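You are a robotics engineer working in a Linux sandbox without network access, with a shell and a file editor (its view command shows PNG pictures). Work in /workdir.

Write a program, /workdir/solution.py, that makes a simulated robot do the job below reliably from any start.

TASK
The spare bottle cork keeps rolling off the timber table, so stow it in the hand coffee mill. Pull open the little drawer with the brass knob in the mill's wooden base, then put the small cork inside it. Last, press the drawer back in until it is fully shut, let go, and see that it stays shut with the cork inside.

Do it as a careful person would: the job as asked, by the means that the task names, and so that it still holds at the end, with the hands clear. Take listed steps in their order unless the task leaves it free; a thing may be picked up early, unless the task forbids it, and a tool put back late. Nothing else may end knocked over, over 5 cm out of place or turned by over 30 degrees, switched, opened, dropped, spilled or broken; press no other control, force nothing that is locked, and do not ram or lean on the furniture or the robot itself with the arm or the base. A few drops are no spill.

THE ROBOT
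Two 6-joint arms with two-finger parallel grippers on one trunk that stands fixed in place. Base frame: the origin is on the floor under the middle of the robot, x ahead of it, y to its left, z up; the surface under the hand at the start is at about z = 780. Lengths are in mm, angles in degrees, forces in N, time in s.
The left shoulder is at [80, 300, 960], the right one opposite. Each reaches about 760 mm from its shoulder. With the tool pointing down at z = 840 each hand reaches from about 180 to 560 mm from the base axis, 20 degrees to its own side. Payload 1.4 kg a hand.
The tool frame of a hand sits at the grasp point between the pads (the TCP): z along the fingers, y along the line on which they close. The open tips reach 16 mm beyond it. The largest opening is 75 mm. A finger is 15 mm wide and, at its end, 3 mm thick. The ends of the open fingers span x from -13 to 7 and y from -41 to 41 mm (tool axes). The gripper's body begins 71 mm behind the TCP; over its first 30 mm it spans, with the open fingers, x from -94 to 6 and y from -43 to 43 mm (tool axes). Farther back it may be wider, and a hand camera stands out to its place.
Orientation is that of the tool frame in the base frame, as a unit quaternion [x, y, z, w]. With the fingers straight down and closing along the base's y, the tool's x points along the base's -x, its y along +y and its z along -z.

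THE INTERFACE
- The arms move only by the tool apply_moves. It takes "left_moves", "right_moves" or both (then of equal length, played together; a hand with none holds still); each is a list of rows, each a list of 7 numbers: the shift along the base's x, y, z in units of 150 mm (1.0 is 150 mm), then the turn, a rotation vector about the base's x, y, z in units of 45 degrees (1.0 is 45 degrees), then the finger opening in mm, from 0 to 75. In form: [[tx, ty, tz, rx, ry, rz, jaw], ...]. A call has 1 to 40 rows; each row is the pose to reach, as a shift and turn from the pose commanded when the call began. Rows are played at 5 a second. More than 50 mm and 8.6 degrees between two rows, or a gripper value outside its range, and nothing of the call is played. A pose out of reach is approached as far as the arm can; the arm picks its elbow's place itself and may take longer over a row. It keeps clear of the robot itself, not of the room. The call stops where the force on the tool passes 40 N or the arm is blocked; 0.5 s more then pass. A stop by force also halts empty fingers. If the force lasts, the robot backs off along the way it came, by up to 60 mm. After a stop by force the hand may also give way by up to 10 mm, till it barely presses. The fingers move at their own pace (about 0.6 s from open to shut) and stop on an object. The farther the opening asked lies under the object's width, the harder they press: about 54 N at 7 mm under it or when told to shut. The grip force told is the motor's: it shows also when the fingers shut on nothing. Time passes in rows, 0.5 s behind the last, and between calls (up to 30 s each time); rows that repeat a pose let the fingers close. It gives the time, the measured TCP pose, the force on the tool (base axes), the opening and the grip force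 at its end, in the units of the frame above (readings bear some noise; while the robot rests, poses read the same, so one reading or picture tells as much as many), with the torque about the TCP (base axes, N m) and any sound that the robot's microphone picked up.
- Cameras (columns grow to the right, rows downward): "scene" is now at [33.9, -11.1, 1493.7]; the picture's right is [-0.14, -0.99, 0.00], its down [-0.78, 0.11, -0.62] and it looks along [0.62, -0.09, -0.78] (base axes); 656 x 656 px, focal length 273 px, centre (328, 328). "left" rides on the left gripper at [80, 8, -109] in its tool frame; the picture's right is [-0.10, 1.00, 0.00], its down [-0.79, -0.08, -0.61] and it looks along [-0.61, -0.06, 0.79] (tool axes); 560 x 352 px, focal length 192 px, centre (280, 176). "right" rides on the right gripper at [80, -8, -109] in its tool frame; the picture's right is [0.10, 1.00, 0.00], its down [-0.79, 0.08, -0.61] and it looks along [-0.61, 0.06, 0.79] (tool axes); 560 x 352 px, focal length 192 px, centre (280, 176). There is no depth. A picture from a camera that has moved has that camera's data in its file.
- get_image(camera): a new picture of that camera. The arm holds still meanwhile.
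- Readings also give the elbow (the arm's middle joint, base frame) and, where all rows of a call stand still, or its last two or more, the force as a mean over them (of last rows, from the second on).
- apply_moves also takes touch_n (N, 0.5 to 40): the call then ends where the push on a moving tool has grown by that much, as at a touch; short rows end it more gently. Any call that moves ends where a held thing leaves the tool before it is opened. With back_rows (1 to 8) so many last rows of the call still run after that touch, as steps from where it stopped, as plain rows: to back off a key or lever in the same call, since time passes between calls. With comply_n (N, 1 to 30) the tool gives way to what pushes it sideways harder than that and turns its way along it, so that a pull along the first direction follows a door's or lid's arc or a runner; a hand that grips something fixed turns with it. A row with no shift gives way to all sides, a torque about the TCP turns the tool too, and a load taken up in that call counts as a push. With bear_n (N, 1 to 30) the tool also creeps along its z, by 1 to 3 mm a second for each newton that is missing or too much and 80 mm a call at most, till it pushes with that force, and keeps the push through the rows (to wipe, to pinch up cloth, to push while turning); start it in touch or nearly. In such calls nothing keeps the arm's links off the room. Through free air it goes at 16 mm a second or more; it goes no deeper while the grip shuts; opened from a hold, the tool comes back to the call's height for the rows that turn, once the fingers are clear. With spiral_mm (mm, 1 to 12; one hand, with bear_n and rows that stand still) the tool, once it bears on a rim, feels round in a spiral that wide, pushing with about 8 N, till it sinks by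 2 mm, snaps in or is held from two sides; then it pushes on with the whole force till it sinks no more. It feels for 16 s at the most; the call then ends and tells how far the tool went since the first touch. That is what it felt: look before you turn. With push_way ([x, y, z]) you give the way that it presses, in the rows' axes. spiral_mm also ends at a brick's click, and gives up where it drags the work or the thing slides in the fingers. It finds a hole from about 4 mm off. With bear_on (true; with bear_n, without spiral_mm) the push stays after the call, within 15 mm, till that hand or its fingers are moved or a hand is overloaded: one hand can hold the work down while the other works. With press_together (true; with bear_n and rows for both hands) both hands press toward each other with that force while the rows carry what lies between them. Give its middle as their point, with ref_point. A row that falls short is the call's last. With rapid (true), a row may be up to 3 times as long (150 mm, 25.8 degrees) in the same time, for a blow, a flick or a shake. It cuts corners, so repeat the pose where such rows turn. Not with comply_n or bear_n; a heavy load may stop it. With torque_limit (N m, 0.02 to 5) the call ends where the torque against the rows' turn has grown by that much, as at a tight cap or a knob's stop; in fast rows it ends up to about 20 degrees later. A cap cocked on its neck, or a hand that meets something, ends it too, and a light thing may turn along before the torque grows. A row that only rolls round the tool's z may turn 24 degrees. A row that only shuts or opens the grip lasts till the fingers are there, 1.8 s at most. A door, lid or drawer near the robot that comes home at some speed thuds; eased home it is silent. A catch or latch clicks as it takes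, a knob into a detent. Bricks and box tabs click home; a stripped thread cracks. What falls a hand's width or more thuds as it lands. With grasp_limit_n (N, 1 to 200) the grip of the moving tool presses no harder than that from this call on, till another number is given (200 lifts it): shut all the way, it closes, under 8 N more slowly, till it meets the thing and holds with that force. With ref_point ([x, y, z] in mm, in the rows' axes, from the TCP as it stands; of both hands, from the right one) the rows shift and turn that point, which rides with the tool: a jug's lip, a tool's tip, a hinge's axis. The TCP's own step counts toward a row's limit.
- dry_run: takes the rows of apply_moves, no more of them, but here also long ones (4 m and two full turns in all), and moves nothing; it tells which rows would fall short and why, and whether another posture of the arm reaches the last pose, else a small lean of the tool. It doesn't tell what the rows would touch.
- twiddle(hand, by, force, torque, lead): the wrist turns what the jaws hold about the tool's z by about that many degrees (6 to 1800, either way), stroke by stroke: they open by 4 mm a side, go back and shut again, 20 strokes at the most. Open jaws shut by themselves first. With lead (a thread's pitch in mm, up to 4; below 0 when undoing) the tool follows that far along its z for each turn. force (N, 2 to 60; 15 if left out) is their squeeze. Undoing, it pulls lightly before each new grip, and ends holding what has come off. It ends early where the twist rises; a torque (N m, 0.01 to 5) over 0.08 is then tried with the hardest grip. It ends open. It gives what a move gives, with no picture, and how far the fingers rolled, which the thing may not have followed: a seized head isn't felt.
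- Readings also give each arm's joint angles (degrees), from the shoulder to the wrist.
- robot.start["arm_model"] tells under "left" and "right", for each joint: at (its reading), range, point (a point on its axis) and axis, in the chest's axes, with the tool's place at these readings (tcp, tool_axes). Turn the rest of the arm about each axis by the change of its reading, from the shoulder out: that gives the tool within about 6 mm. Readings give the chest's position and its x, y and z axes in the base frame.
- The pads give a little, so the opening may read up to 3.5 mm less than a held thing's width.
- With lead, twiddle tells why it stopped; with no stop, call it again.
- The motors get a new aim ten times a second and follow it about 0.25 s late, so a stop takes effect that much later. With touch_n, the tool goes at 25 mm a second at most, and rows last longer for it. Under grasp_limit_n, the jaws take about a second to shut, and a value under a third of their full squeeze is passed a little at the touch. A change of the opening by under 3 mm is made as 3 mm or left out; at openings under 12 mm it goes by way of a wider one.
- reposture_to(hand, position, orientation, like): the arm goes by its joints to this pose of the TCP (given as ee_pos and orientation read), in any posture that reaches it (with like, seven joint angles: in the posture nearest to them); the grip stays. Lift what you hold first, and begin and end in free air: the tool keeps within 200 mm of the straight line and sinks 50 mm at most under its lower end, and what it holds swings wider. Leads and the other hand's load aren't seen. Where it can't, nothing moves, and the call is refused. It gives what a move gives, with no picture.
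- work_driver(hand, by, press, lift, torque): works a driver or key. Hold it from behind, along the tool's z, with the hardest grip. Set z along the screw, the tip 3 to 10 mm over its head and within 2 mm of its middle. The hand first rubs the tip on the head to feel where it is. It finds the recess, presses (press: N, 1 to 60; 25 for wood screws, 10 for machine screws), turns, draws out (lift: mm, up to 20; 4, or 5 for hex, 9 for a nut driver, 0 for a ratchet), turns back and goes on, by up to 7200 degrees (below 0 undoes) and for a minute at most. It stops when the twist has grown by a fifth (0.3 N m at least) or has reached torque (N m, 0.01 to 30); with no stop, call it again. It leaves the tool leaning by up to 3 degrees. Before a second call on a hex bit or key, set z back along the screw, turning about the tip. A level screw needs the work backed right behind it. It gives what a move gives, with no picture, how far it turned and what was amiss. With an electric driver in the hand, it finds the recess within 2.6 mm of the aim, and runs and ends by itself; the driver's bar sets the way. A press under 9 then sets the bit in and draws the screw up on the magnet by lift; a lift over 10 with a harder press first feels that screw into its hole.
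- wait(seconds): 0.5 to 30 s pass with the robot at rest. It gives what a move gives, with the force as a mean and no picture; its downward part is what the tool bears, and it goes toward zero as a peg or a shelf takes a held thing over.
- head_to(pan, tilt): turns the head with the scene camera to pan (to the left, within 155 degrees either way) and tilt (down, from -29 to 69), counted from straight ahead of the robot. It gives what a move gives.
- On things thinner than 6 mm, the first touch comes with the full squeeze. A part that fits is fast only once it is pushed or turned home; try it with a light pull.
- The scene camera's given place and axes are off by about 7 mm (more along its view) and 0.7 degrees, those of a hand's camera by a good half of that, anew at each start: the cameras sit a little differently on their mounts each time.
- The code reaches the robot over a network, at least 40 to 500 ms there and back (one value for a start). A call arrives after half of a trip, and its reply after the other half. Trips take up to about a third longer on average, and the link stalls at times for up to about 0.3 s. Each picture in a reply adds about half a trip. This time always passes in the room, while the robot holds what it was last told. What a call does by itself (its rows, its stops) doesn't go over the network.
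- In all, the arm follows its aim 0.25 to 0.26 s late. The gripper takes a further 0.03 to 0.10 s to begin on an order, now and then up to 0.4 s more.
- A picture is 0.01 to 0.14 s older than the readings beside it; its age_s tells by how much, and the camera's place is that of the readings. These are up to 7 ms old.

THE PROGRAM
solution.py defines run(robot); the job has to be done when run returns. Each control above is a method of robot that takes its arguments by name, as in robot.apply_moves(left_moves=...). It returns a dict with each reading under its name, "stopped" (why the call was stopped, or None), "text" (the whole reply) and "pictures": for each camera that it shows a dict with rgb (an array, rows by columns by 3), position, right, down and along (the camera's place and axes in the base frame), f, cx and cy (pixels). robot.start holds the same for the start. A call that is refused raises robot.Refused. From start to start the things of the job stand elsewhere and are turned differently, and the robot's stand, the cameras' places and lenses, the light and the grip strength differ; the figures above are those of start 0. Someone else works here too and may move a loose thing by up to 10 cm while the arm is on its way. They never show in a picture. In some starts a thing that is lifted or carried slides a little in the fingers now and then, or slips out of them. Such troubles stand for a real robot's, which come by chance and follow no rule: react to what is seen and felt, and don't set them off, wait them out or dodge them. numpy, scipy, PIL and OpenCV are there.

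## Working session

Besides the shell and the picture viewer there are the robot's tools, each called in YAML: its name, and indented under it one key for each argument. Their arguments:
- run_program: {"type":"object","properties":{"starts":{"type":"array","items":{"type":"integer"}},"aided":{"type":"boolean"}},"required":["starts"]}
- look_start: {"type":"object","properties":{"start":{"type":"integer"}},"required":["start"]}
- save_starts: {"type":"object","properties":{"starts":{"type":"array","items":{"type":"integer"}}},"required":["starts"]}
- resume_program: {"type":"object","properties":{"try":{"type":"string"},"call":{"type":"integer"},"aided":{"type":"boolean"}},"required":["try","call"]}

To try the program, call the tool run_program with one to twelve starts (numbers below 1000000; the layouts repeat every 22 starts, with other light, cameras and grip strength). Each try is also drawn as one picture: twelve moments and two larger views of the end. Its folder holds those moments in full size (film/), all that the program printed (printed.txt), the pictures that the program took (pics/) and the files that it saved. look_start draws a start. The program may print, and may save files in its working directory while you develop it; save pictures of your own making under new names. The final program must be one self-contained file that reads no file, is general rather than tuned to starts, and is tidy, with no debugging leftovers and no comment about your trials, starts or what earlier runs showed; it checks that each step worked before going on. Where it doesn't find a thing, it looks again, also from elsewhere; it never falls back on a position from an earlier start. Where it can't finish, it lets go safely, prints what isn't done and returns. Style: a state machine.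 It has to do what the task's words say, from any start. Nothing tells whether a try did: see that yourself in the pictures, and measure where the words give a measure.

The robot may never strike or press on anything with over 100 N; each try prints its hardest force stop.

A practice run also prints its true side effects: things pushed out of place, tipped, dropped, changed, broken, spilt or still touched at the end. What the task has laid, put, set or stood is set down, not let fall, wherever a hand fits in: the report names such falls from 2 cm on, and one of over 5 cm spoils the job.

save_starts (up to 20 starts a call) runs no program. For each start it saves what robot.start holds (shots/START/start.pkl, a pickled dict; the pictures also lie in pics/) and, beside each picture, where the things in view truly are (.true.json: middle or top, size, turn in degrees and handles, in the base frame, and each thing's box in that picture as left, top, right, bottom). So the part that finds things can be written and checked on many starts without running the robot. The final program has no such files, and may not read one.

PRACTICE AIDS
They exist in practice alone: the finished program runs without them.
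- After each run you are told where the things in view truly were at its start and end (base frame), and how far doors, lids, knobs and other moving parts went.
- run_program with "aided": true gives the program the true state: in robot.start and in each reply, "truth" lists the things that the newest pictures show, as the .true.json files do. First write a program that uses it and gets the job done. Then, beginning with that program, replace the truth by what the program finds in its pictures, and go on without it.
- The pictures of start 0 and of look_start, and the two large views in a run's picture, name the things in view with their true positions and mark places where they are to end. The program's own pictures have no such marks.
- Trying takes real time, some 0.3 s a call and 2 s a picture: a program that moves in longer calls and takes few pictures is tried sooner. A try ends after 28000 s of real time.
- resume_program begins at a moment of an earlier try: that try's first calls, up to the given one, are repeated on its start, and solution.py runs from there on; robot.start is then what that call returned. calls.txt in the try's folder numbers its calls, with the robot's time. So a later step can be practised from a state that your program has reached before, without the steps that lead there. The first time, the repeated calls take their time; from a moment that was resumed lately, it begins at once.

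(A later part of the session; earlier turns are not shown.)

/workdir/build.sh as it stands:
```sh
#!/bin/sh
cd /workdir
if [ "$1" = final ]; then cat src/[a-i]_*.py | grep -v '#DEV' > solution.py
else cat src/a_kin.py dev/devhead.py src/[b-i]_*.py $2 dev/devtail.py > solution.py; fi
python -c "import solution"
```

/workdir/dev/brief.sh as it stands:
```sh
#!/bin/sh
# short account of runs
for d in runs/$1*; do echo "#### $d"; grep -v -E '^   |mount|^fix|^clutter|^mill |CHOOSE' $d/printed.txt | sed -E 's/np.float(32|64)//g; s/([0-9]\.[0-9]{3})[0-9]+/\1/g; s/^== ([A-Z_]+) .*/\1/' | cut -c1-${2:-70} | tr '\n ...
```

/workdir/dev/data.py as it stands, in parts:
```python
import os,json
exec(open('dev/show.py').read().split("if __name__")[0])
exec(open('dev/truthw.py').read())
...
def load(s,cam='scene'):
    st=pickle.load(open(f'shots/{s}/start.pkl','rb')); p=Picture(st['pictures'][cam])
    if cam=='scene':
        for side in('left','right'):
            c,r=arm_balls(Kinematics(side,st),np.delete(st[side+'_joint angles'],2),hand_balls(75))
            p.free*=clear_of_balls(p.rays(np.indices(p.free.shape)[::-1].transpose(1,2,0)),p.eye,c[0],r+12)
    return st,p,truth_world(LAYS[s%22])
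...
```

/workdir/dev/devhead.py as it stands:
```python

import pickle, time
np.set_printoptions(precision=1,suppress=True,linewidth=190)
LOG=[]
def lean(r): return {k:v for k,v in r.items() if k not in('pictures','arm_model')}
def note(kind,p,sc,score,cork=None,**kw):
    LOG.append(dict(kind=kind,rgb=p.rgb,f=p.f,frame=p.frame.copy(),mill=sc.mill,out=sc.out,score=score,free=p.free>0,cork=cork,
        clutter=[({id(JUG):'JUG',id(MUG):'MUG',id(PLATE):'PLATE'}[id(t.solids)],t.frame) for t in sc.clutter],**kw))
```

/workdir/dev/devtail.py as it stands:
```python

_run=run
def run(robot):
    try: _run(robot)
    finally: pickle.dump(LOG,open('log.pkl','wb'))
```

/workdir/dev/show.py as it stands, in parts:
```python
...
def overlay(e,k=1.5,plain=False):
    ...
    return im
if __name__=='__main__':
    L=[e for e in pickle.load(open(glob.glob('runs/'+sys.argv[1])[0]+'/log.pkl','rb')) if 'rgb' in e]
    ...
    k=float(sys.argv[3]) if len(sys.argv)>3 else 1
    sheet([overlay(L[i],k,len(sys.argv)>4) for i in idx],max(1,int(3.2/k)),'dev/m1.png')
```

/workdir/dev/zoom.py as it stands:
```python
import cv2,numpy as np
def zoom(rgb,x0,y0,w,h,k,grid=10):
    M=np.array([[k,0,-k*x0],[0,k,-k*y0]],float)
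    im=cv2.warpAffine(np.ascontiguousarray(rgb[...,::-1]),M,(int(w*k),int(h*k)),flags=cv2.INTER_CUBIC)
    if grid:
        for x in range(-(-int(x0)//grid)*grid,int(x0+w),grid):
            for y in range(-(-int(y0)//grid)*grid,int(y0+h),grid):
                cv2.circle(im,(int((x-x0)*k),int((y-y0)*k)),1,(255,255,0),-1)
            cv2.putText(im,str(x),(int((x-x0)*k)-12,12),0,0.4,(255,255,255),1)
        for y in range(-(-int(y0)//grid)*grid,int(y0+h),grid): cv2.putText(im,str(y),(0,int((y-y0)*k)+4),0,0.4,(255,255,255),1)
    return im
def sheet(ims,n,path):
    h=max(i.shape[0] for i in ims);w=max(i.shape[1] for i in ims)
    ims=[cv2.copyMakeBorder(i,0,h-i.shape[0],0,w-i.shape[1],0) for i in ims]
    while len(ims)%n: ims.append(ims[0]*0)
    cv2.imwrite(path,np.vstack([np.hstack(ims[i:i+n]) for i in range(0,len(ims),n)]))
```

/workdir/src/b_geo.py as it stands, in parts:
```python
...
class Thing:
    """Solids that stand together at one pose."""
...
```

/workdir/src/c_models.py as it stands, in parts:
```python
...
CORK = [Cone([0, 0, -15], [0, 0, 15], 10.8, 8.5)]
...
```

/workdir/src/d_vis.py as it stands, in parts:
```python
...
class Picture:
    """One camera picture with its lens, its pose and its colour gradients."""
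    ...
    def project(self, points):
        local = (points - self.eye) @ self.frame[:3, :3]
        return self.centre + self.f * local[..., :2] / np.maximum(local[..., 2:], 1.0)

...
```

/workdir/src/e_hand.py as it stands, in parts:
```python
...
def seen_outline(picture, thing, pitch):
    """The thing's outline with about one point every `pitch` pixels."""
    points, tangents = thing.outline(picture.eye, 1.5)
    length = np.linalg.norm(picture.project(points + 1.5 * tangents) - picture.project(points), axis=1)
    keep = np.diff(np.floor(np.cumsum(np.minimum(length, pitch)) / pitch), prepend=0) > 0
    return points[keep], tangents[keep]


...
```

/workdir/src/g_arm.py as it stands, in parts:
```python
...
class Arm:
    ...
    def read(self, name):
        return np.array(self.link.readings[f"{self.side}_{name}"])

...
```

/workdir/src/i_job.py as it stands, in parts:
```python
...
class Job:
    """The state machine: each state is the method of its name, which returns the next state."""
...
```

```bash
cd /workdir && cat >> dev/devhead.py <<'E'
import builtins
def print(*a):
    builtins.print(*a,file=open('trace.txt','a'))
    if len(a)==1 and ': ' in str(a[0]): builtins.print(*a)
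E
sed -i 's#\$d/printed.txt#$(ls $d/trace.txt $d/printed.txt 2>/dev/null | tail -1)#' dev/brief.sh; dev/brief.sh 010 | cut -c1-1300; python - <<'E'
import pickle,numpy as np
np.set_printoptions(precision=1,suppress=True,linewidth=190)
s=pickle.load(open('shots/10/start.pkl','rb')); print(s['text'][:900]); print(s['arm_model']['left']['range'])
L=[e for e in pickle.load(open('runs/010_start10/log.pkl','rb')) if e['kind']=='move']
for e in L[:22]: print(e['side'],e['aim'],e['joints'],e['read'][e['side']+'_joint angles'],e['read'][e['side']+'_ee_pos'],e['read']['text'].split('time_s')[0][:150])
E
```

```text
#### runs/010_start0
#### runs/010_start10
RAISE_ARMS|raise_arms: the left arm was held back|RECOVER|RAISE_ARMS|raise_arms: the left arm was held back|RECOVER|RAISE_ARMS|raise_arms: the left arm was held back|RECOVER|RAISE_ARMS|raise_arms: the left arm was held back|RECOVER|RAISE_ARMS|raise_arms: the right arm was held back|RECOVER|RAISE_ARMS|raise_arms: the right arm was held back|RECOVER|RAISE_ARMS|raise_arms: the right arm was held back|RECOVER|RAISE_ARMS|raise_arms: the right arm was held back|RECOVER|GIVE_UP|RETIRE|retire: the right arm was held back|Not done: the cork is not in the drawer.|
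#### runs/010_start2
RAISE_ARMS|SURVEY|cork candidates [(0.57, [446.0, 79.0], 1), (0.33, [588.0, -210.0], 0),|OPEN_DRAWER|drawer out 0.25 0.611|drawer out 83.0 0.549|PICK_CORK|cork seen [(0.51, [7.2, 2.8, -4.6], 1)] [446.2  78.9 795. ]|cork seen [(0.57, [-0.4, 2.5, 1.8], 1)] [453.4  81.7 790.4]|cork seen [(0.28, [-0.4, 0.2, -2.5], 0)] [453.   84.3 792.2]|pick_cork: the cork is no longer where it was|RECOVER|PICK_CORK|cork seen [(0.51, [-3.6, -4.2, 2.1], 1)] [453.   84.3 792.2]|cork seen [(0.58, [-0.2, 3.4, -1.0], 1)] [449.4  80.  794.3]|cork seen [(0.4, [-1.3, -1.3, 1.7], 1)] [449.2  83.5 793.4]|STOW_CORK|LOOK_IN_DRAWER|tray change 0.640|SHUT_DRAWER|drawer out 0.0 0.579|CHECK_SHUT|drawer out -0.25 0.677|RETIRE|
#### runs/010_start3
RAISE_ARMS|SURVEY|cork candidates [(0.65, [563.0, -7.0], 0), (0.24, [218.0, 195.0], 1), |PICK_CORK|drawer out -2.5 0.535|cork seen [(0.67, [24.8, -1.5, 7.3], 1)] [563.   -7.2 790. ]|cork seen [(0.67, [-0.8, -0.4, 1.2], 1)] [587.8  -8.7 797.3]|cork seen [(0.37, [12.6, -11.2, -8.1], 1)] [587.   -9.  798.5]|pick_cork: the left arm was held back|RECOVER|SET_CORK_DOWN|OPEN_DRAWER|drawer out 0.25 0.564|drawer out 84.25 0.570|PICK_CORK|cork seen [(0.21, [-1.8, 21.2, 8.9], 1)] [472.3 106.4 790.4]|SEEK_CORK|cork candidates [(0.58, [469.0, 126.0], 1), (0.27, [218.0, 195.0], 1),|PICK_CORK|cork seen [(0.18, [41.8, 76.3, -11.8], 0)] [217.5 195.4 795. ]|SEEK_CORK|cork candidates [(0.73, [474.0, 129.0], 1), (0.28, [434.0, 118.0], -1)|SEEK_CORK|PICK_CORK|drawer out 85.75 0.445|cork seen [(0.41, [76.2, -44.8, -9.4], 1)] [400. 184. 795.]|PICK_CORK|cork seen [(0.23, [-9.3, -20.6, 8.1], 1)] [476.2 139.2 785.6]|cork seen [(0.6, [0.3, 0.0, -0.3], 1)] [467.  118.6 793.6]|cork seen [(0.49, [-0.6, -3.7, -0.2], 1)] [467.2 118.6 793.4]|STOW_CORK|LOOK_IN_DRAWER|tray change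 0.722|SHUT_DRAWER|drawer out 0.25 0.602|CHECK_SHUT|drawer out 0.0 0.606|RETIRE|
#### runs/010_start4
RAISE_ARMS|SURVEY|cork candidates [(0.59, [335.0, 106.0], 1), (0.31, [577.0, 156.0], 0),|OPEN_DRAWER|drawer out 0.0 0.590|drawer out 84.0 0.588|PICK_CORK|cork seen [(0.46, [-0.1, -15.6, -1.8], 1)] [335.1 105.6 795. ]|cork seen [(0.5, [5.9, -9.5, -4.9], 1)] [335.   90.  793.2]|cork seen [(0.1, [-10.8, 27.8, 6.9], 0)] [340.9  80.4 788.3]|pick_cork: the cork is no longer where it was|RECOVER|PICK_CORK|cork seen [(0.6, [-6.2, 8.5, 8.0], 1)] [340.9  80.4 788.3]|cork seen [(0.62, [-0.5, 2.6, 0.6], 1)] [334.7  88.9 796.3]|cork seen [(0.57, [-1.4, 2.3, 0.7], 1)] [334.3  91.5 796.9]|STOW_CORK|LOOK_IN_DRAWER|tray change 0.989|SHUT_DRAWER|drawer out 0.0 0.572|CHECK_SHUT|drawer out 0.0 0.624|RETIRE|
#### runs/010_start6
RAISE_ARMS|SURVEY|cork candidates [(0.7, [612.0, -154.0], 1), (0.27, [581.0, 162.0], 0),|OPEN_DRAWER|drawer out -0.25 0.589|drawer out 83.0 0.449|PICK_CORK|drawer out 85.0 0.589|cork seen [(0.56, [2.1, 0.6, -4.7], 1)] [ 611.9 -154.4  795. ]|cork seen [(0.35, [-11.8, 4.9, 0.3], 0)] [ 613.9 -153.8  790.3]|pick_cork: the cork is no longer where it was|RECOVER|PICK_CORK|cork seen [(0.59, [-2.8, 4.1, 2.2], 1)] [ 613.9 -153.8  790.3]|cork seen [(0.39, [-4.4, -1.1, 0.8], 1)] [ 611.1 -149.6  792.4]|cork seen [(0.28, [-3.4, 1.5, -3.2], 0)] [ 606.7 -150.7  793.3]|pick_cork: the cork is no longer where it was|RECOVER|PICK_CORK|cork seen [(0.55, [5.2, 0.6, -1.4], 1)] [ 606.7 -150.7  793.3]|cork seen [(0.36, [-5.3, -0.3, 1.1], 1)] [ 611.9 -150.1  791.9]|cork seen [(0.23, [2.8, -0.7, -8.5], 0)] [ 606.6 -150.4  792.9]|pick_cork: the cork is no longer where it was|RECOVER|PICK_CORK|cork seen [(0.6, [6.9, 0.2, -1.7], 1)] [ 606.6 -150.4  792.9]|cork seen [(0.42, [-7.2, -0.1, 2.2], 1)]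 [ 613.5 -150.2  791.3]|cork seen [(0.31, [-2.0, 0.6, -4.6], 0)] [ 606.3 -150.3  793.4]|pick_cork: the cork is no longer where it was|RECOVER|PICK_CORK|cork seen [(0.53, [-4.2, 5.0, 4.9], 1)] [ 606.3 -150.3  793.4]|cork seen [(0.35, [4.4, -4.7, -5.1], 1)] [ 602.1 -145.3  798.3]|cork seen [(0.26, [6.8, -4.0, -6.1], 1)]
time_s: 0.0
left_ee_pos: [243.5, 312.0, 876.6]
left_orientation: [0.123, 0.934, 0.044, 0.334]
left_wrist_force: [0.3, -0.2, 0.0]
left_torque: [0.02, 0.0, -0.01]
left_finger_gap: 75.0
left_grip_force: 0.1
left_joint angles: [-0.2, -51.2, 0.0, 163.2, 28.6, 89.9, -15.2]
left_elbow: [-126.1, 299.0, 1125.1]
right_ee_pos: [242.9, -312.8, 875.1]
right_orientation: [-0.127, 0.932, -0.047, 0.336]
right_wrist_force: [-0.5, -0.8, 0.4]
right_torque: [0.0, -0.02, 0.04]
right_finger_gap: 75.0
right_grip_force: 0.0
right_joint angles: [-0.2, -51.8, 0.0, 163.8, 28.3, 90.0, -15.8]
right_elbow: [-128.0, -298.9, 1123.1]
chest position: [-0.1, -0.1, 959.9]
chest axes: [[1.0, 0.0, 0.0], [0.0, 1.0, 0.0], [0.0, 0.0, 1.0]]
head pan, tilt: [-57.8, 45.4]
[[-148.0, 173.0], [-88.0, 118.0], [0.0, 0.0], [2.0, 175.0], [-88.0, 88.0], [2.0, 178.0], [-118.0, 118.0]]
left [ -0.4 -42.  118.7  64.8  89.8 -15.3] [ -0.3 -51.3 163.2  28.7  90.  -15.1] [-0.3, -51.2, 0.0, 163.2, 28.7, 89.9, -15.2] [243.4, 312.2, 876.5] 
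left [ -0.3 -51.3 163.2  28.7  90.  -15.1] [ -0.2 -50.6 163.7  27.2  89.9 -15.1] [-0.2, -50.5, 0.0, 163.7, 27.1, 89.9, -15.2] [245.8, 312.0, 874.3] 
left [ -0.3 -42.2 119.5  63.7  90.  -15.1] [ -0.4 -51.3 163.2  28.2  89.7 -15.1] [-0.4, -51.2, 0.0, 163.2, 28.1, 89.8, -15.1] [245.2, 312.0, 877.4] 
left [ -0.4 -51.3 163.2  28.2  89.7 -15.1] [ -0.4 -49.1 164.9  23.5  89.7 -15.2] [-0.3, -49.1, 0.0, 165.1, 23.4, 89.8, -15.1] [251.3, 312.0, 869.6] 
left [ -0.4 -40.8 117.   63.9  89.7 -15.1] [ -0.5 -50.2 161.3  26.8  89.6 -15.2] [-0.3, -50.1, 0.0, 161.4, 26.7, 89.8, -15.1] [256.9, 312.0, 889.5] 
left [ -0.5 -50.2 161.3  26.8  89.6 -15.2] [  0.1 -40.  170.1   6.9  89.8 -15. ] [0.2, -39.9, 0.0, 170.2, 6.7, 89.9, -14.9] [269.0, 310.3, 845.0] 
left [ -0.  -40.4 120.7  57.5  89.6 -15.2] [  0.1 -39.7 170.2   6.6  89.9 -14.9] [0.1, -39.7, 0.0, 170.3, 6.5, 89.9, -14.9] [268.8, 310.4, 844.0] 
left [  0.1 -39.7 170.2   6.6  89.9 -14.9] [  0.1 -39.7 170.2   6.6  89.9 -14.9] [0.1, -39.7, 0.0, 170.3, 6.5, 89.9, -14.9] [268.8, 310.5, 844.0] 
left [  0.1 -40.4 120.9  57.5  89.9 -14.9] [ -0.3 -41.1 122.6  56.4  89.8 -15. ] [-0.2, -41.1, 0.0, 122.6, 56.3, 89.9, -14.9] [269.7, 311.6, 1047.8] 
left [-0.1 10.9 74.5 70.4 90.4  0.3] [ 0.2  9.8 75.3 69.9 90.5 -0.2] [0.2, 9.8, 0.0, 75.6, 69.7, 90.6, -0.1] [425.7, 300.3, 1063.7] 
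right [ -0.3 -42.7 119.4  64.3  90.  -15.8] [ -0.2 -52.  163.8  28.4  90.1 -15.7] [-0.3, -51.9, 0.0, 163.8, 28.3, 90.0, -15.8] [243.0, -312.9, 875.4] 
right [ -0.2 -52.  163.8  28.4  90.1 -15.7] [ -0.3 -51.6 164.   27.6  89.9 -15.8] [-0.2, -51.5, 0.0, 164.0, 27.5, 90.0, -15.8] [244.5, -312.7, 874.5] 
left [ 0.  10.9 74.5 70.4 89.6  0.3] [ 0.3  9.8 75.4 69.8 90.4  0.4] [0.3, 9.7, 0.0, 75.6, 69.7, 90.4, 0.4] [425.6, 298.6, 1063.5] 
right [ -0.2 -42.7 119.7  63.7  90.1 -15.7] [ -0.3 -51.6 163.9  27.9  89.9 -15.8] [-0.3, -51.4, 0.0, 164.0, 27.7, 90.0, -15.8] [243.8, -312.9, 874.4] 
right [ -0.3 -51.6 163.9  27.9  89.9 -15.8] [ -0.4 -51.5 164.1  27.4  89.8 -15.9] [-0.3, -51.3, 0.0, 164.1, 27.3, 90.0, -15.8] [244.8, -312.9, 874.2] 
left [ 0.2 10.9 74.5 70.4 89.6 -0.3] [ 0.2  9.9 75.3 69.8 89.6  0. ] [0.2, 9.9, 0.0, 75.3, 69.7, 89.7, 0.2] [426.5, 297.6, 1063.8] 
right [ -0.3 -42.7 119.8  63.6  89.9 -15.8] [ -0.1 -51.3 163.9  27.7  90.  -15.7] [-0.2, -51.3, 0.0, 164.1, 27.6, 90.1, -15.7] [244.0, -312.4, 873.9] 
right [ -0.1 -51.3 163.9  27.7  90.  -15.7] [ -0.3 -51.3 164.4  26.2  90.1 -15.7] [-0.4, -51.1, 0.0, 164.4, 26.1, 89.9, -15.8] [247.4, -313.3, 874.1] 
left [ 0.2 10.9 74.5 70.4 90.4 -0.3] [ 0.2 10.1 74.7 70.2 90.1  0.1] [0.2, 10.1, 0.0, 74.9, 70.1, 90.0, 0.0] [426.5, 298.6, 1064.9] 
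right [ -0.3 -42.7 120.4  62.8  90.  -15.7] [ -0.2 -51.7 163.9  27.2  90.  -15.8] [-0.2, -51.6, 0.0, 163.9, 27.1, 90.1, -15.8] [246.9, -312.5, 876.6] 
right [ -0.2 -51.7 163.9  27.2  90.  -15.8] [ -0.2 -49.9 165.5  23.1  90.1 -15.8] [-0.2, -49.9, 0.0, 165.6, 23.0, 90.0, -15.8] [251.6, -313.0, 869.5] 
left [-45.2  10.3  75.5  69.6  90.1  -0.3] [-45.2  10.5  75.   69.9  90.3  -0.3] [-45.2, 10.4, 0.0, 75.1, 69.8, 90.3, -0.4] [318.4, 561.5, 1061.9] 
```

View /workdir/runs/010_start10/film.png

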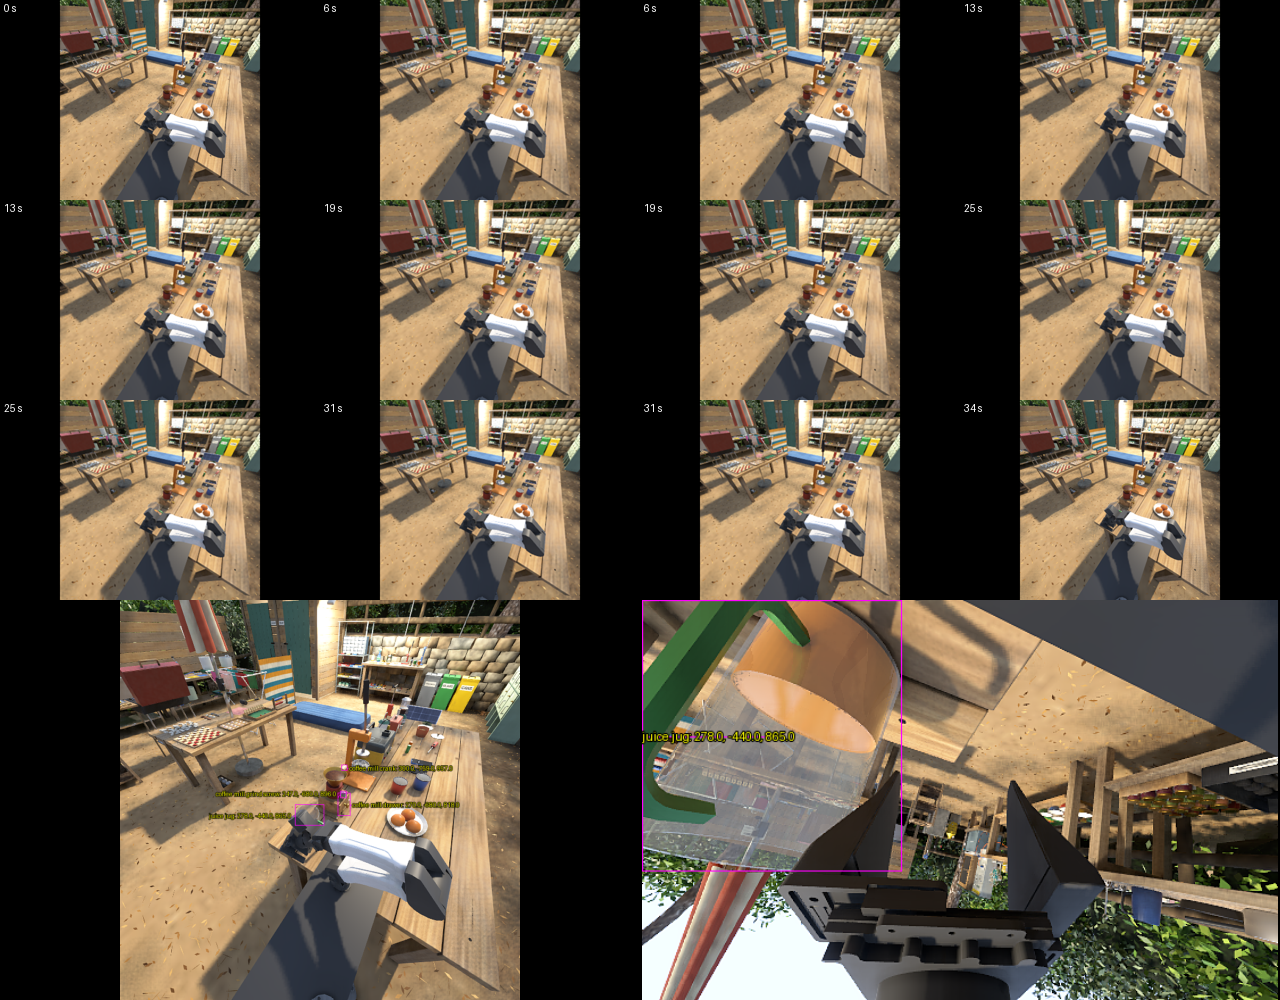

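```bash
cd /workdir && python - <<'E'
import pickle,numpy as np
L=[e for e in pickle.load(open('runs/010_start10/log.pkl','rb')) if e['kind']=='move']
for i in (0,1,8): print({k:v for k,v in L[i]['read'].items() if k!='text' and not k.startswith(('left_','right_','chest','head'))}, L[i]['read']['text'][-200:])
E
cut -c1-260 runs/010_start10/calls.txt | head -5
cat > dev/x1.py <<'E'
def run(robot):
    P=builtins.print
    job=Job(robot); arm=job.arms[1]
    def dry(name,steps):
        rows=[[*(np.array(s)/np.repeat([150.,45.],3)).tolist(),75] for s in steps]
        P(name, robot.dry_run(right_moves=rows)['text'][:420].replace('\n',' '))
    dry('up',[[0,0,15*i,0,0,0] for i in range(1,12)])
    dry('up30',[[0,0,45*i,0,0,0] for i in range(1,4)])
    dry('up+fwd',[[4*i,0,15*i,0,0,0] for i in range(1,12)])
    dry('up+tilt',[[0,0,15*i,0,3*i,0] for i in range(1,8)])
    dry('up-tilt',[[0,0,15*i,0,-3*i,0] for i in range(1,8)])
    dry('fwd',[[15*i,0,0,0,0,0] for i in range(1,4)])
    dry('still',[[0,0,0,0,0,0]])
E
./build.sh dev dev/x1.py
```

```text
{'stopped': None, 'time_s': 1.2, 'left hand out of reach, approached as far as the arm can': "row 1 (row 1: the arm would meet the robot's body; short by 20.0 mm and 1.0 degrees)", "left joints allow a turn about the tool's z of": [70.0, 0.0]} 9, 1123.1]
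left joints allow a turn about the tool's z of: [70.0, 0.0]
chest position: [-0.1, -0.1, 959.9]
chest axes: [[1.0, 0.0, 0.0], [0.0, 1.0, 0.0], [0.0, 0.0, 1.0]]
head pan, tilt: [-57.8, 45.4]
{'stopped': None, 'time_s': 2.3, 'left hand out of reach, approached as far as the arm can': "row 1 (row 1: the arm would meet the robot's body; short by 19.0 mm and 0.0 degrees)", "left joints allow a turn about the tool's z of": [70.0, 0.0]} 9, 1123.1]
left joints allow a turn about the tool's z of: [70.0, 0.0]
chest position: [-0.1, -0.1, 959.9]
chest axes: [[1.0, 0.0, 0.0], [0.0, 1.0, 0.0], [0.0, 0.0, 1.0]]
head pan, tilt: [-57.8, 45.4]
{'stopped': None, 'time_s': 13.3, "left joints allow a turn about the tool's z of": [110.0, -150.0]} 123.1]
left joints allow a turn about the tool's z of: [110.0, -150.0]
chest position: [-0.1, -0.1, 959.9]
chest axes: [[1.0, 0.0, 0.0], [0.0, 1.0, 0.0], [0.0, 0.0, 1.0]]
head pan, tilt: [-57.8, 45.4]
1 1.2 s apply_moves
2 2.3 s apply_moves
3 3.3 s apply_moves
4 4.4 s apply_moves
5 5.9 s apply_moves
```

run_program:
  starts: [10]
  aided: true

```text
start 10: the program ran to its end; ended at 3 s after 7 calls; force stops 0; side effects: none; picture: runs/011_start10/film.png
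truly, at the start (base frame, mm): coffee mill drawer middle [270.0, -680.0, 818.0], slid to 0.0 (shut 0.0, open 85.0); cork middle [72.0, -578.0, 795.0], turned -125.0 degrees; juice jug middle [278.0, -440.0, 865.0], turned 0.0 degrees; coffee mill grind screw middle [247.0, -680.0, 896.0], turned to -0.0 degrees (shut 0.0, open 120.0)
truly, at the end (base frame, mm): coffee mill drawer middle [270.0, -680.0, 818.0], slid to 0.0 (shut 0.0, open 85.0); cork middle [72.0, -578.0, 795.0], turned -125.0 degrees; juice jug middle [278.0, -440.0, 865.0], turned 0.0 degrees; coffee mill grind screw middle [247.0, -680.0, 896.0], turned to -0.0 degrees (shut 0.0, open 120.0)
truly, parts that move: coffee mill drawer slides from 0 (shut) to 85 (open) mm: 0 at the start, 0 to 0 on the way, 0 at the end; coffee mill grind screw turns from 0 (shut) to 120 (open) degrees: -0 at the start, -0 to -0 on the way, -0 at the end
up right hand would fall short: row 1, 2, 3, 4, 5, 6, 7, 8, 9, 10, 11 (row 1: the arm would meet the robot's body; short by 15.0 mm and 0.0 degrees; another posture of the arm reaches the last pose)
up30 right hand would fall short: row 1, 2, 3 (row 1: the arm would meet the robot's body; short by 46.0 mm and 0.0 degrees; another posture of the arm reaches the last pose)
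up+fwd right hand would fall short: row 1, 2, 3, 4, 5, 6, 7, 8, 9, 10, 11 (row 1: the arm would meet the robot's body; short by 16.0 mm and 0.0 degrees; another posture of the arm reaches the last pose)
up+tilt right hand would fall short: row 1, 2, 3, 4, 5, 6, 7 (row 1: the arm would meet the robot's body; short by 15.0 mm and 3.0 degrees; another posture of the arm reaches the last pose)
up-tilt right hand would fall short: row 1, 2, 3, 4, 5, 6, 7 (row 1: the arm would meet the robot's body; short by 15.0 mm and 3.0 degrees; no clear posture reaches the last pose from here; it does with the tool turned by [4.0, 13.0, 6.0] degrees about the base axes)
fwd every row is in reach
still every row is in reach
```

```bash
cd /workdir && cat > dev/corks.py <<'E'
import sys; sys.argv,args=sys.argv[:1],sys.argv[1:]
exec(open('dev/show.py').read().split("if __name__")[0])
def entries(pat,kinds=('cork',)):
    for d in sorted(glob.glob('runs/'+pat)):
        try: L=[e for e in pickle.load(open(d+'/log.pkl','rb')) if 'rgb' in e]
        except FileNotFoundError: continue
        for i,e in enumerate(L):
            if e['kind'] in kinds: e['name']=d.split('/')[1].replace('start','')+f':{i}'; yield e
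def pic(e):
    p=Picture(dict(rgb=e['rgb'],f=e['f'],cx=e['rgb'].shape[1]/2,cy=e['rgb'].shape[0]/2,right=[1,0,0],down=[0,1,0],along=[0,0,1],position=[0,0,0])); p.frame=e['frame']; p.free=e['free'].astype(np.float32); return p
def tile(e,cork,score,h=50,k=2):
    p=pic(e); u=np.clip(p.project(e['near']).round().astype(int),h,np.array(p.rgb.shape[1::-1])-h)
    im=cv2.resize(p.rgb[u[1]-h:u[1]+h,u[0]-h:u[0]+h],None,fx=k,fy=k,interpolation=cv2.INTER_CUBIC)
    if cork is not None:
        for v in p.project(seen_outline(p,Thing(CORK,cork),5)[0]): cv2.circle(im,tuple(int(np.clip(w*8,-1e6,1e6)) for w in (v-u+h+0.5)*k-0.5),5,(0,255,0),-1,cv2.LINE_AA,3)
    cv2.putText(im,f"{e['name']} {score:.2f}",(3,12),0,0.42,(255,255,255),1)
    return im
if __name__=='__main__':
    lim=float(args[1]) if len(args)>1 else 9
    sheet([tile(e,e['cork'],e['score']) for e in entries(args[0]) if e['score']<lim],8,'dev/m1.png')
E
python dev/corks.py '010*'
```

```text
(no output)
```

View /workdir/dev/m1.png

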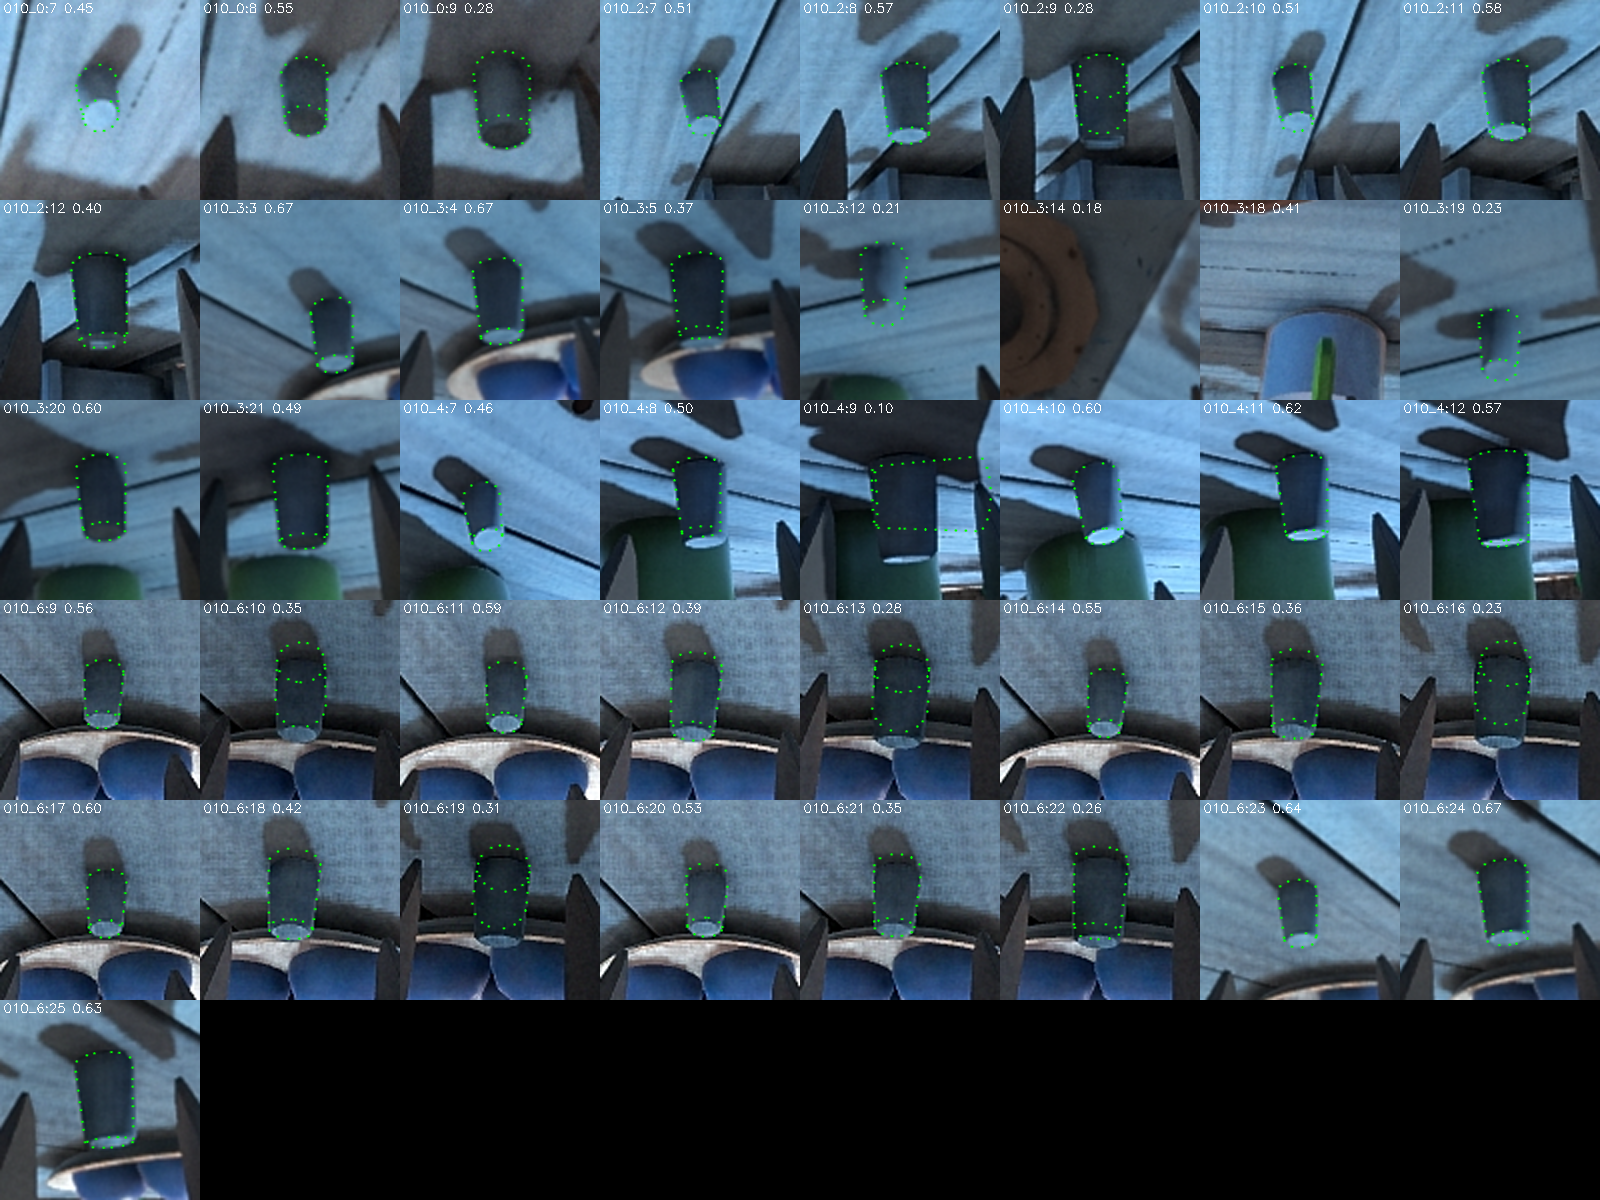

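```bash
cd /workdir && cat dev/zoom.py | head -20; sed -i 's/im=cv2.resize(p.rgb\[u\[1\]-h:u\[1\]+h,u\[0\]-h:u\[0\]+h\]/im=cv2.resize(p.rgb[u[1]-h:u[1]+h,u[0]-h:u[0]+h,::-1]/' dev/corks.py; python dev/show.py 010_start0 "[1,2,3,4,5,6]" 1; head -32 runs/010_start0/printed.txt | cut -c1-150 | tail -24; python - <<'E'
import pickle,numpy as np,glob
np.set_printoptions(precision=1,suppress=True,linewidth=190)
for d in sorted(glob.glob('runs/010_start[0-6]')):
  L=[e for e in pickle.load(open(d+'/log.pkl','rb')) if e['kind']=='move']
  for e in L:
    x={k:v for k,v in e['read'].items() if k not in('text','time_s') and v and not k.startswith(('left_','right_','chest','head')) and 'allow' not in k}
    if x: print(d,e['read']['time_s'],x,e['aim'],e['joints'])
E
```

```text
import cv2,numpy as np
def zoom(rgb,x0,y0,w,h,k,grid=10):
    M=np.array([[k,0,-k*x0],[0,k,-k*y0]],float)
    im=cv2.warpAffine(np.ascontiguousarray(rgb[...,::-1]),M,(int(w*k),int(h*k)),flags=cv2.INTER_CUBIC)
    if grid:
        for x in range(-(-int(x0)//grid)*grid,int(x0+w),grid):
            for y in range(-(-int(y0)//grid)*grid,int(y0+h),grid):
                cv2.circle(im,(int((x-x0)*k),int((y-y0)*k)),1,(255,255,0),-1)
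            cv2.putText(im,str(x),(int((x-x0)*k)-12,12),0,0.4,(255,255,255),1)
        for y in range(-(-int(y0)//grid)*grid,int(y0+h),grid): cv2.putText(im,str(y),(0,int((y-y0)*k)+4),0,0.4,(255,255,255),1)
    return im
def sheet(ims,n,path):
    h=max(i.shape[0] for i in ims);w=max(i.shape[1] for i in ims)
    ims=[cv2.copyMakeBorder(i,0,h-i.shape[0],0,w-i.shape[1],0) for i in ims]
    while len(ims)%n: ims.append(ims[0]*0)
    cv2.imwrite(path,np.vstack([np.hstack(ims[i:i+n]) for i in range(0,len(ims),n)]))
clutter [(2, np.float64(19.0), [643.0, -115.0], 171), (2, np.float64(170.0), [386.0, 152.0], -92), (2, np.float64(80.0), [340.0, -64.0], -124), (2, np
   plan left knob_grasp 12.7 [49.1  2.  -1.  -0.2] [ 33.2  56.8  73.5   6.3 115.8 -66. ]
   plan right knob_grasp 8.7 [44.9  3.1 -0.8 -0.5] [ 35.4  62.6  59.4  17.6 111.8 115.9]
== CHOOSE 17.8 4
== OPEN_DRAWER 17.8 4
   plan left vantage -7.7 [-55.2  -9.8  91.5  12.9  -7.9  15.1] [ 45.   45.1  71.1  33.1 144.3 -50. ]
   route room 65.0 50.0 53.0
drawer out 0.5 0.451283941605806
fix 0.56 [-8.9  6.3 -1.6 -0.5 -0.3  0.3]
   plan left knob_grasp 12.2 [51.7  1.3 -0.6 -0.4] [ 33.3  58.   73.    2.5 116.2 -68.2]
   route room 44.0 10.0 10.0
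fix 0.56 [-3.7 -4.5 -3.6 -0.  -0.1  0.3]
   line err [ 0.3  1.   1.7  0.1 -0.   0.2]
   slide 2.0 strain 8.5 [-1.5  0.  -0.7  1.3  0.3  1.4] [-9.3  7.8  1.3] 24.9 
   slide 1.4 strain 19.3 [-1.2  0.  -0.3  1.8  0.4  2.1] [-1.   3.3  1.6] 24.9 
   slide 1.0 strain 29.9 [-1.6  0.  -0.1  1.9  0.5  2.2] [-1.7  5.8  1.4] 24.9 
   slide 2.5 strain 38.9 [-1.8  0.  -0.1  1.9  0.5  2.2] [-9.2 12.5  2.4] 24.9 
   slide 10.0 strain 42.7 [-2.1  0.   0.4  1.4  0.4  1.4] [-3.3 10.7 -0.2] 24.9 
   slide 22.4 strain 42.4 [-1.9  0.   0.5  0.9  0.1  0.8] [-2.6 10.   0.1] 24.9 
   slide 36.7 strain 40.5 [-2.1  0.   0.4  0.7 -0.   0.5] [-3.8 11.8  0.1] 24.9 
   slide 48.1 strain 40.9 [-1.7  0.   0.6  0.7  0.   0.3] [-5.5 11.7  1.1] 24.9 
   slide 60.9 strain 40.3 [-1.5  0.   0.9  0.7  0.1  0.3] [-9.5 14.8  1.4] 24.9 
   slide 72.6 strain 40.5 [-1.5  0.   1.1  0.6  0.1  0.2] [-5.4 12.2  0.8] 24.9 
   slide 77.3 strain 40.8 [-1.5  0.   1.5  0.5 -0.1  0.2] [-0.5  8.1  0.4] 24.9 
runs/010_start2 171.3 {'heard': 'thud'} [ 27.6  54.7  75.5  24.8 128.8 -59.1] [ 28.5  55.2  75.3  23.9 128.6 -58.8]
runs/010_start3 283.2 {'heard': 'thud'} [ 26.7  59.3  71.   11.5 133.2 -70.6] [ 28.2  60.3  69.5  12.4 132.8 -69.8]
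runs/010_start4 152.6 {'heard': 'thud'} [ 21.9  54.4  70.5  21.7 113.3 -72.2] [ 23.5  54.9  69.5  22.4 112.1 -71.5]
runs/010_start6 238.2 {'heard': 'thud'} [ 25.3  60.1  72.1   7.9 133.8 -66.8] [ 27.1  60.9  70.8   8.6 132.8 -66. ]
```

View /workdir/dev/m1.png

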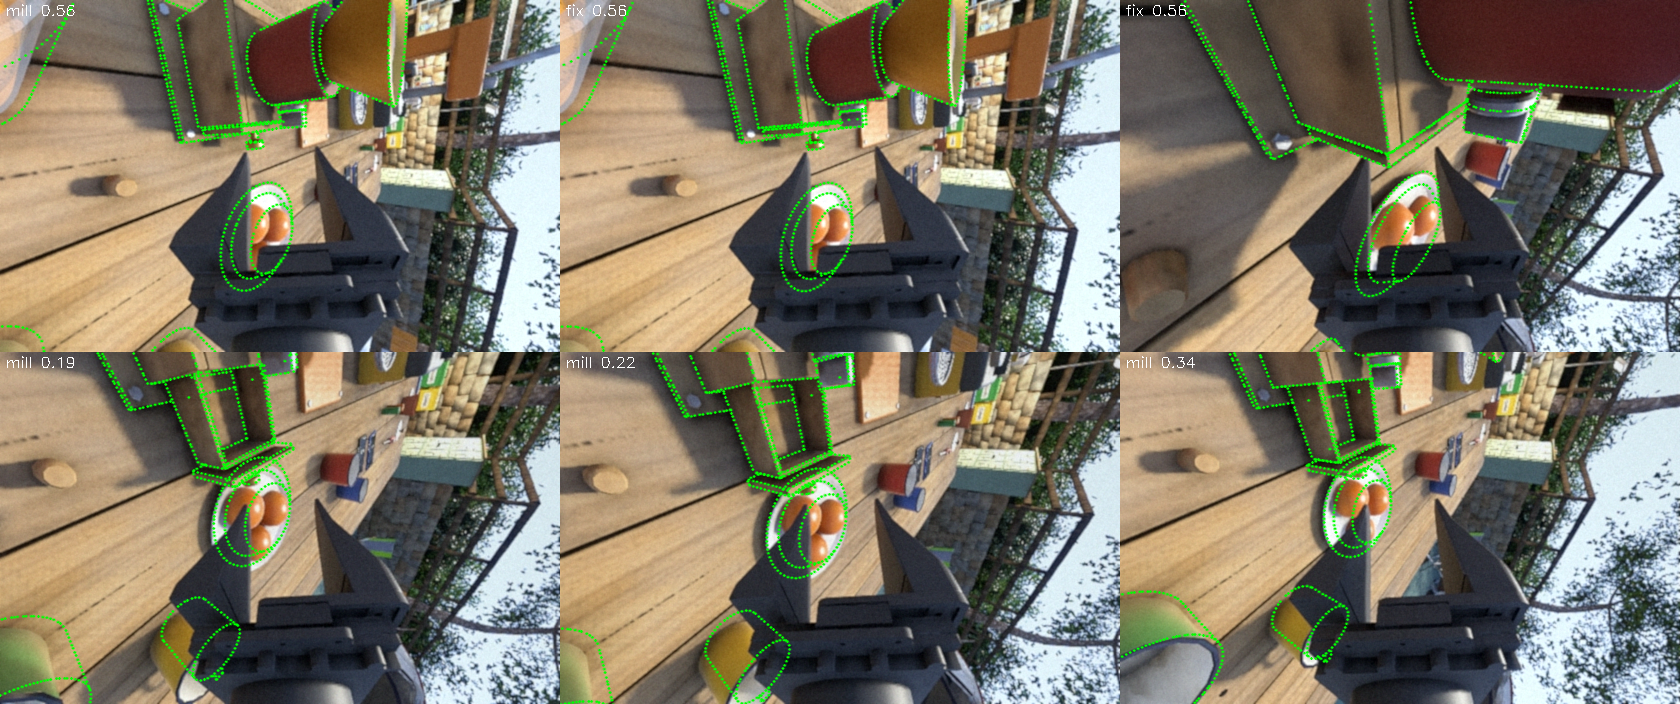

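```bash
cd /workdir && sed -n 14,50p runs/010_start3/printed.txt | cut -c1-130; cat > dev/tmp.py <<'E'
exec(open('dev/corks.py').read().rsplit("if __name__",1)[0])
E={e['name']:e for e in entries('010*',('fix',))}
sheet([overlay(E[n],1) for n in ['010_2:6','010_2:14','010_3:11','010_3:23','010_4:6','010_4:14','010_6:6','010_6:27','010_6:8']],3,'dev/m1.png')
L=[e for e in pickle.load(open('runs/010_start3/log.pkl','rb')) if e['kind']=='move']
for e in L:
    if 35<e['read']['time_s']<62: print(e['read']['time_s'],e['aim']-e['joints'],e['joints'],e['tool'][:3,3],e['read']['left_wrist_force'],e['read']['left_finger_gap'])
E
sed -i 's/^import builtins/import builtins,os/; s/^def print(\*a):/def trace(*a):/' dev/devhead.py; echo "if not os.path.exists('dev'): print=trace" >> dev/devhead.py; rm -f trace.txt; python dev/tmp.py
```

```text
   plan left cork_grasp 6.7 [-38.4  52.4] [30.4 55.7 69.4 17.6 85.2 -6.3]
   plan right cork_grasp 4.7 [31.4 57. ] [30.1 57.4 64.  25.6 89.3 -1.1]
   plan left vantage -2.5 [-39.2 -46.   37.    0.2   7.6   0.2] [20.9 19.1 83.7 44.7 92.7  7.2]
   route room 66.0 57.0 64.0
drawer out -2.5 0.5355010785259782
fix 0.53 [-7.5  9.2  2.9 -4.1  1.8  1.8]
   plan left vantage -0.0 [ 25.9 -15.    9.6  -0.2   1.    0.2] [31.6 49.9 64.2 29.1 87.9 -8.5]
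   route room 64.0 32.0 50.0
cork seen [(0.67, [24.8, -1.5, 7.3], 1)] [563.   -7.2 790. ]
   plan left cork_grasp 8.8 [-35.   54.5] [31.8 66.9 45.9 31.6 90.7 -6.3]
   plan right cork_grasp 2.0 [26.5 56.2] [29.2 62.3 53.6 30.3 91.5  2.3]
   route room 49.0 33.0 33.0
cork seen [(0.67, [-0.8, -0.4, 1.2], 1)] [587.8  -8.7 797.3]
cork seen [(0.37, [12.6, -11.2, -8.1], 1)] [587.   -9.  798.5]
   line err [-2.4 -0.1 -4.9  0.1  0.3 -0.3]
   line err [-1.6  1.5 -4.3  0.2  0.4 -0. ]
   line err [-1.5  0.3 -4.   0.4  0.6  0. ]
   line err [-0.9  1.5 -3.4  0.3  0.4 -0. ]
   line err [-1.7 -0.5 -2.9  0.3  0.4 -0.1]
pick_cork: the left arm was held back
== RECOVER 66.6 13
== CHOOSE 68.4 13
== SET_CORK_DOWN 68.4 13
   plan left set_down 22.4 [468.2  99.3 -64.4] [ 19.3  48.   80.1  46.6  57.9 -82.7]
   route room -6.0 -6.0 21.0
   line err [ 0.9 -0.9  3.7 -0.2  0.1  0.1]
   line err [ 0.5 -0.6  0.8  0.1 -0.2 -0.3]
== CHOOSE 86.6 16
== OPEN_DRAWER 86.6 16
   plan left vantage -4.8 [-61.6  -0.7 103.4  -0.2  -3.9   3.8] [ 35.8  36.9  82.7  28.8 139.8 -57.6]
   route room 28.0 27.0 56.0
drawer out 0.25 0.5641673970655063
fix 0.62 [-4.2 -4.1 -1.3 -1.  -0.7 -0.1]
   plan left knob_grasp 20.2 [50.9 19.1  0.  -0. ] [ 28.7  59.   73.    8.6 132.8 -70.5]
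   route room 58.0 19.0 19.0
fix 0.63 [-5.3 -2.8  0.6 -0.5 -1.4 -1.1]
   line err [-1.8  1.4 -0.1  0.4  0.   0.2]
40.1 [-0.1  0.6 -0.8 -0.1 -0.3 -0.6] [31.5 50.1 64.5 28.8 87.8 -8.2] [548.2   9.9 865. ] [-5.5, 3.4, 0.2] 55.1
44.5 [ 0.   1.1 -1.2  0.7  0.3  0.6] [31.5 55.7 59.4 29.5 90.6 -6.8] [561.1  10.6 840.6] [-5.6, 3.6, 1.0] 55.1
46.2 [ 0.1  0.8 -0.3  0.6  0.1  0.1] [31.7 59.4 54.9 29.8 90.8 -6.2] [570.6   3.1 830.5] [-1.4, 1.4, 0.3] 55.1
49.1 [ 0.1  0.6  0.3 -0.  -0.2 -0.1] [31.9 66.9 45.4 32.1 90.5 -5.9] [582.7  -8.1 808. ] [2.7, -1.1, 0.4] 55.1
51.9 [ 0.2  0.4  1.4 -0.7  0.2 -0.4] [32.1 76.1 28.1 39.9 91.1 -5.8] [597.6 -17.  803.4] [-3.8, 2.7, 2.2] 55.1
53.5 [ 0.1 -1.2  1.9 -1.  -0.5 -0.3] [32.2 75.9 28.7 39.4 91.  -5.9] [596.8 -18.6 802.8] [1.0, -0.1, 0.0] 55.1
54.8 [-0.1  0.2 -1.1  0.9 -0.3 -0.2] [32.1 74.5 31.8 37.4 90.8 -6. ] [596.7 -17.4 802.4] [-3.4, 1.8, 0.8] 55.1
56.4 [ 0.1  1.2 -0.5  0.6  0.2 -0.1] [32.2 75.4 30.  38.6 90.9 -5.9] [596.1 -18.6 801.9] [-3.3, 1.7, 2.7] 55.1
58.0 [-0.   1.5 -1.   1.   0.1 -0.3] [32.  75.1 30.8 38.1 90.9 -5.9] [596.9 -16.6 801.3] [-10.0, 6.2, 3.8] 54.8
59.4 [ 0.1  1.3 -0.9  0.8  0.3 -0.3] [32.3 75.2 30.4 38.3 90.9 -6. ] [595.9 -18.7 801.6] [2.5, -0.4, 5.6] 54.8
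```

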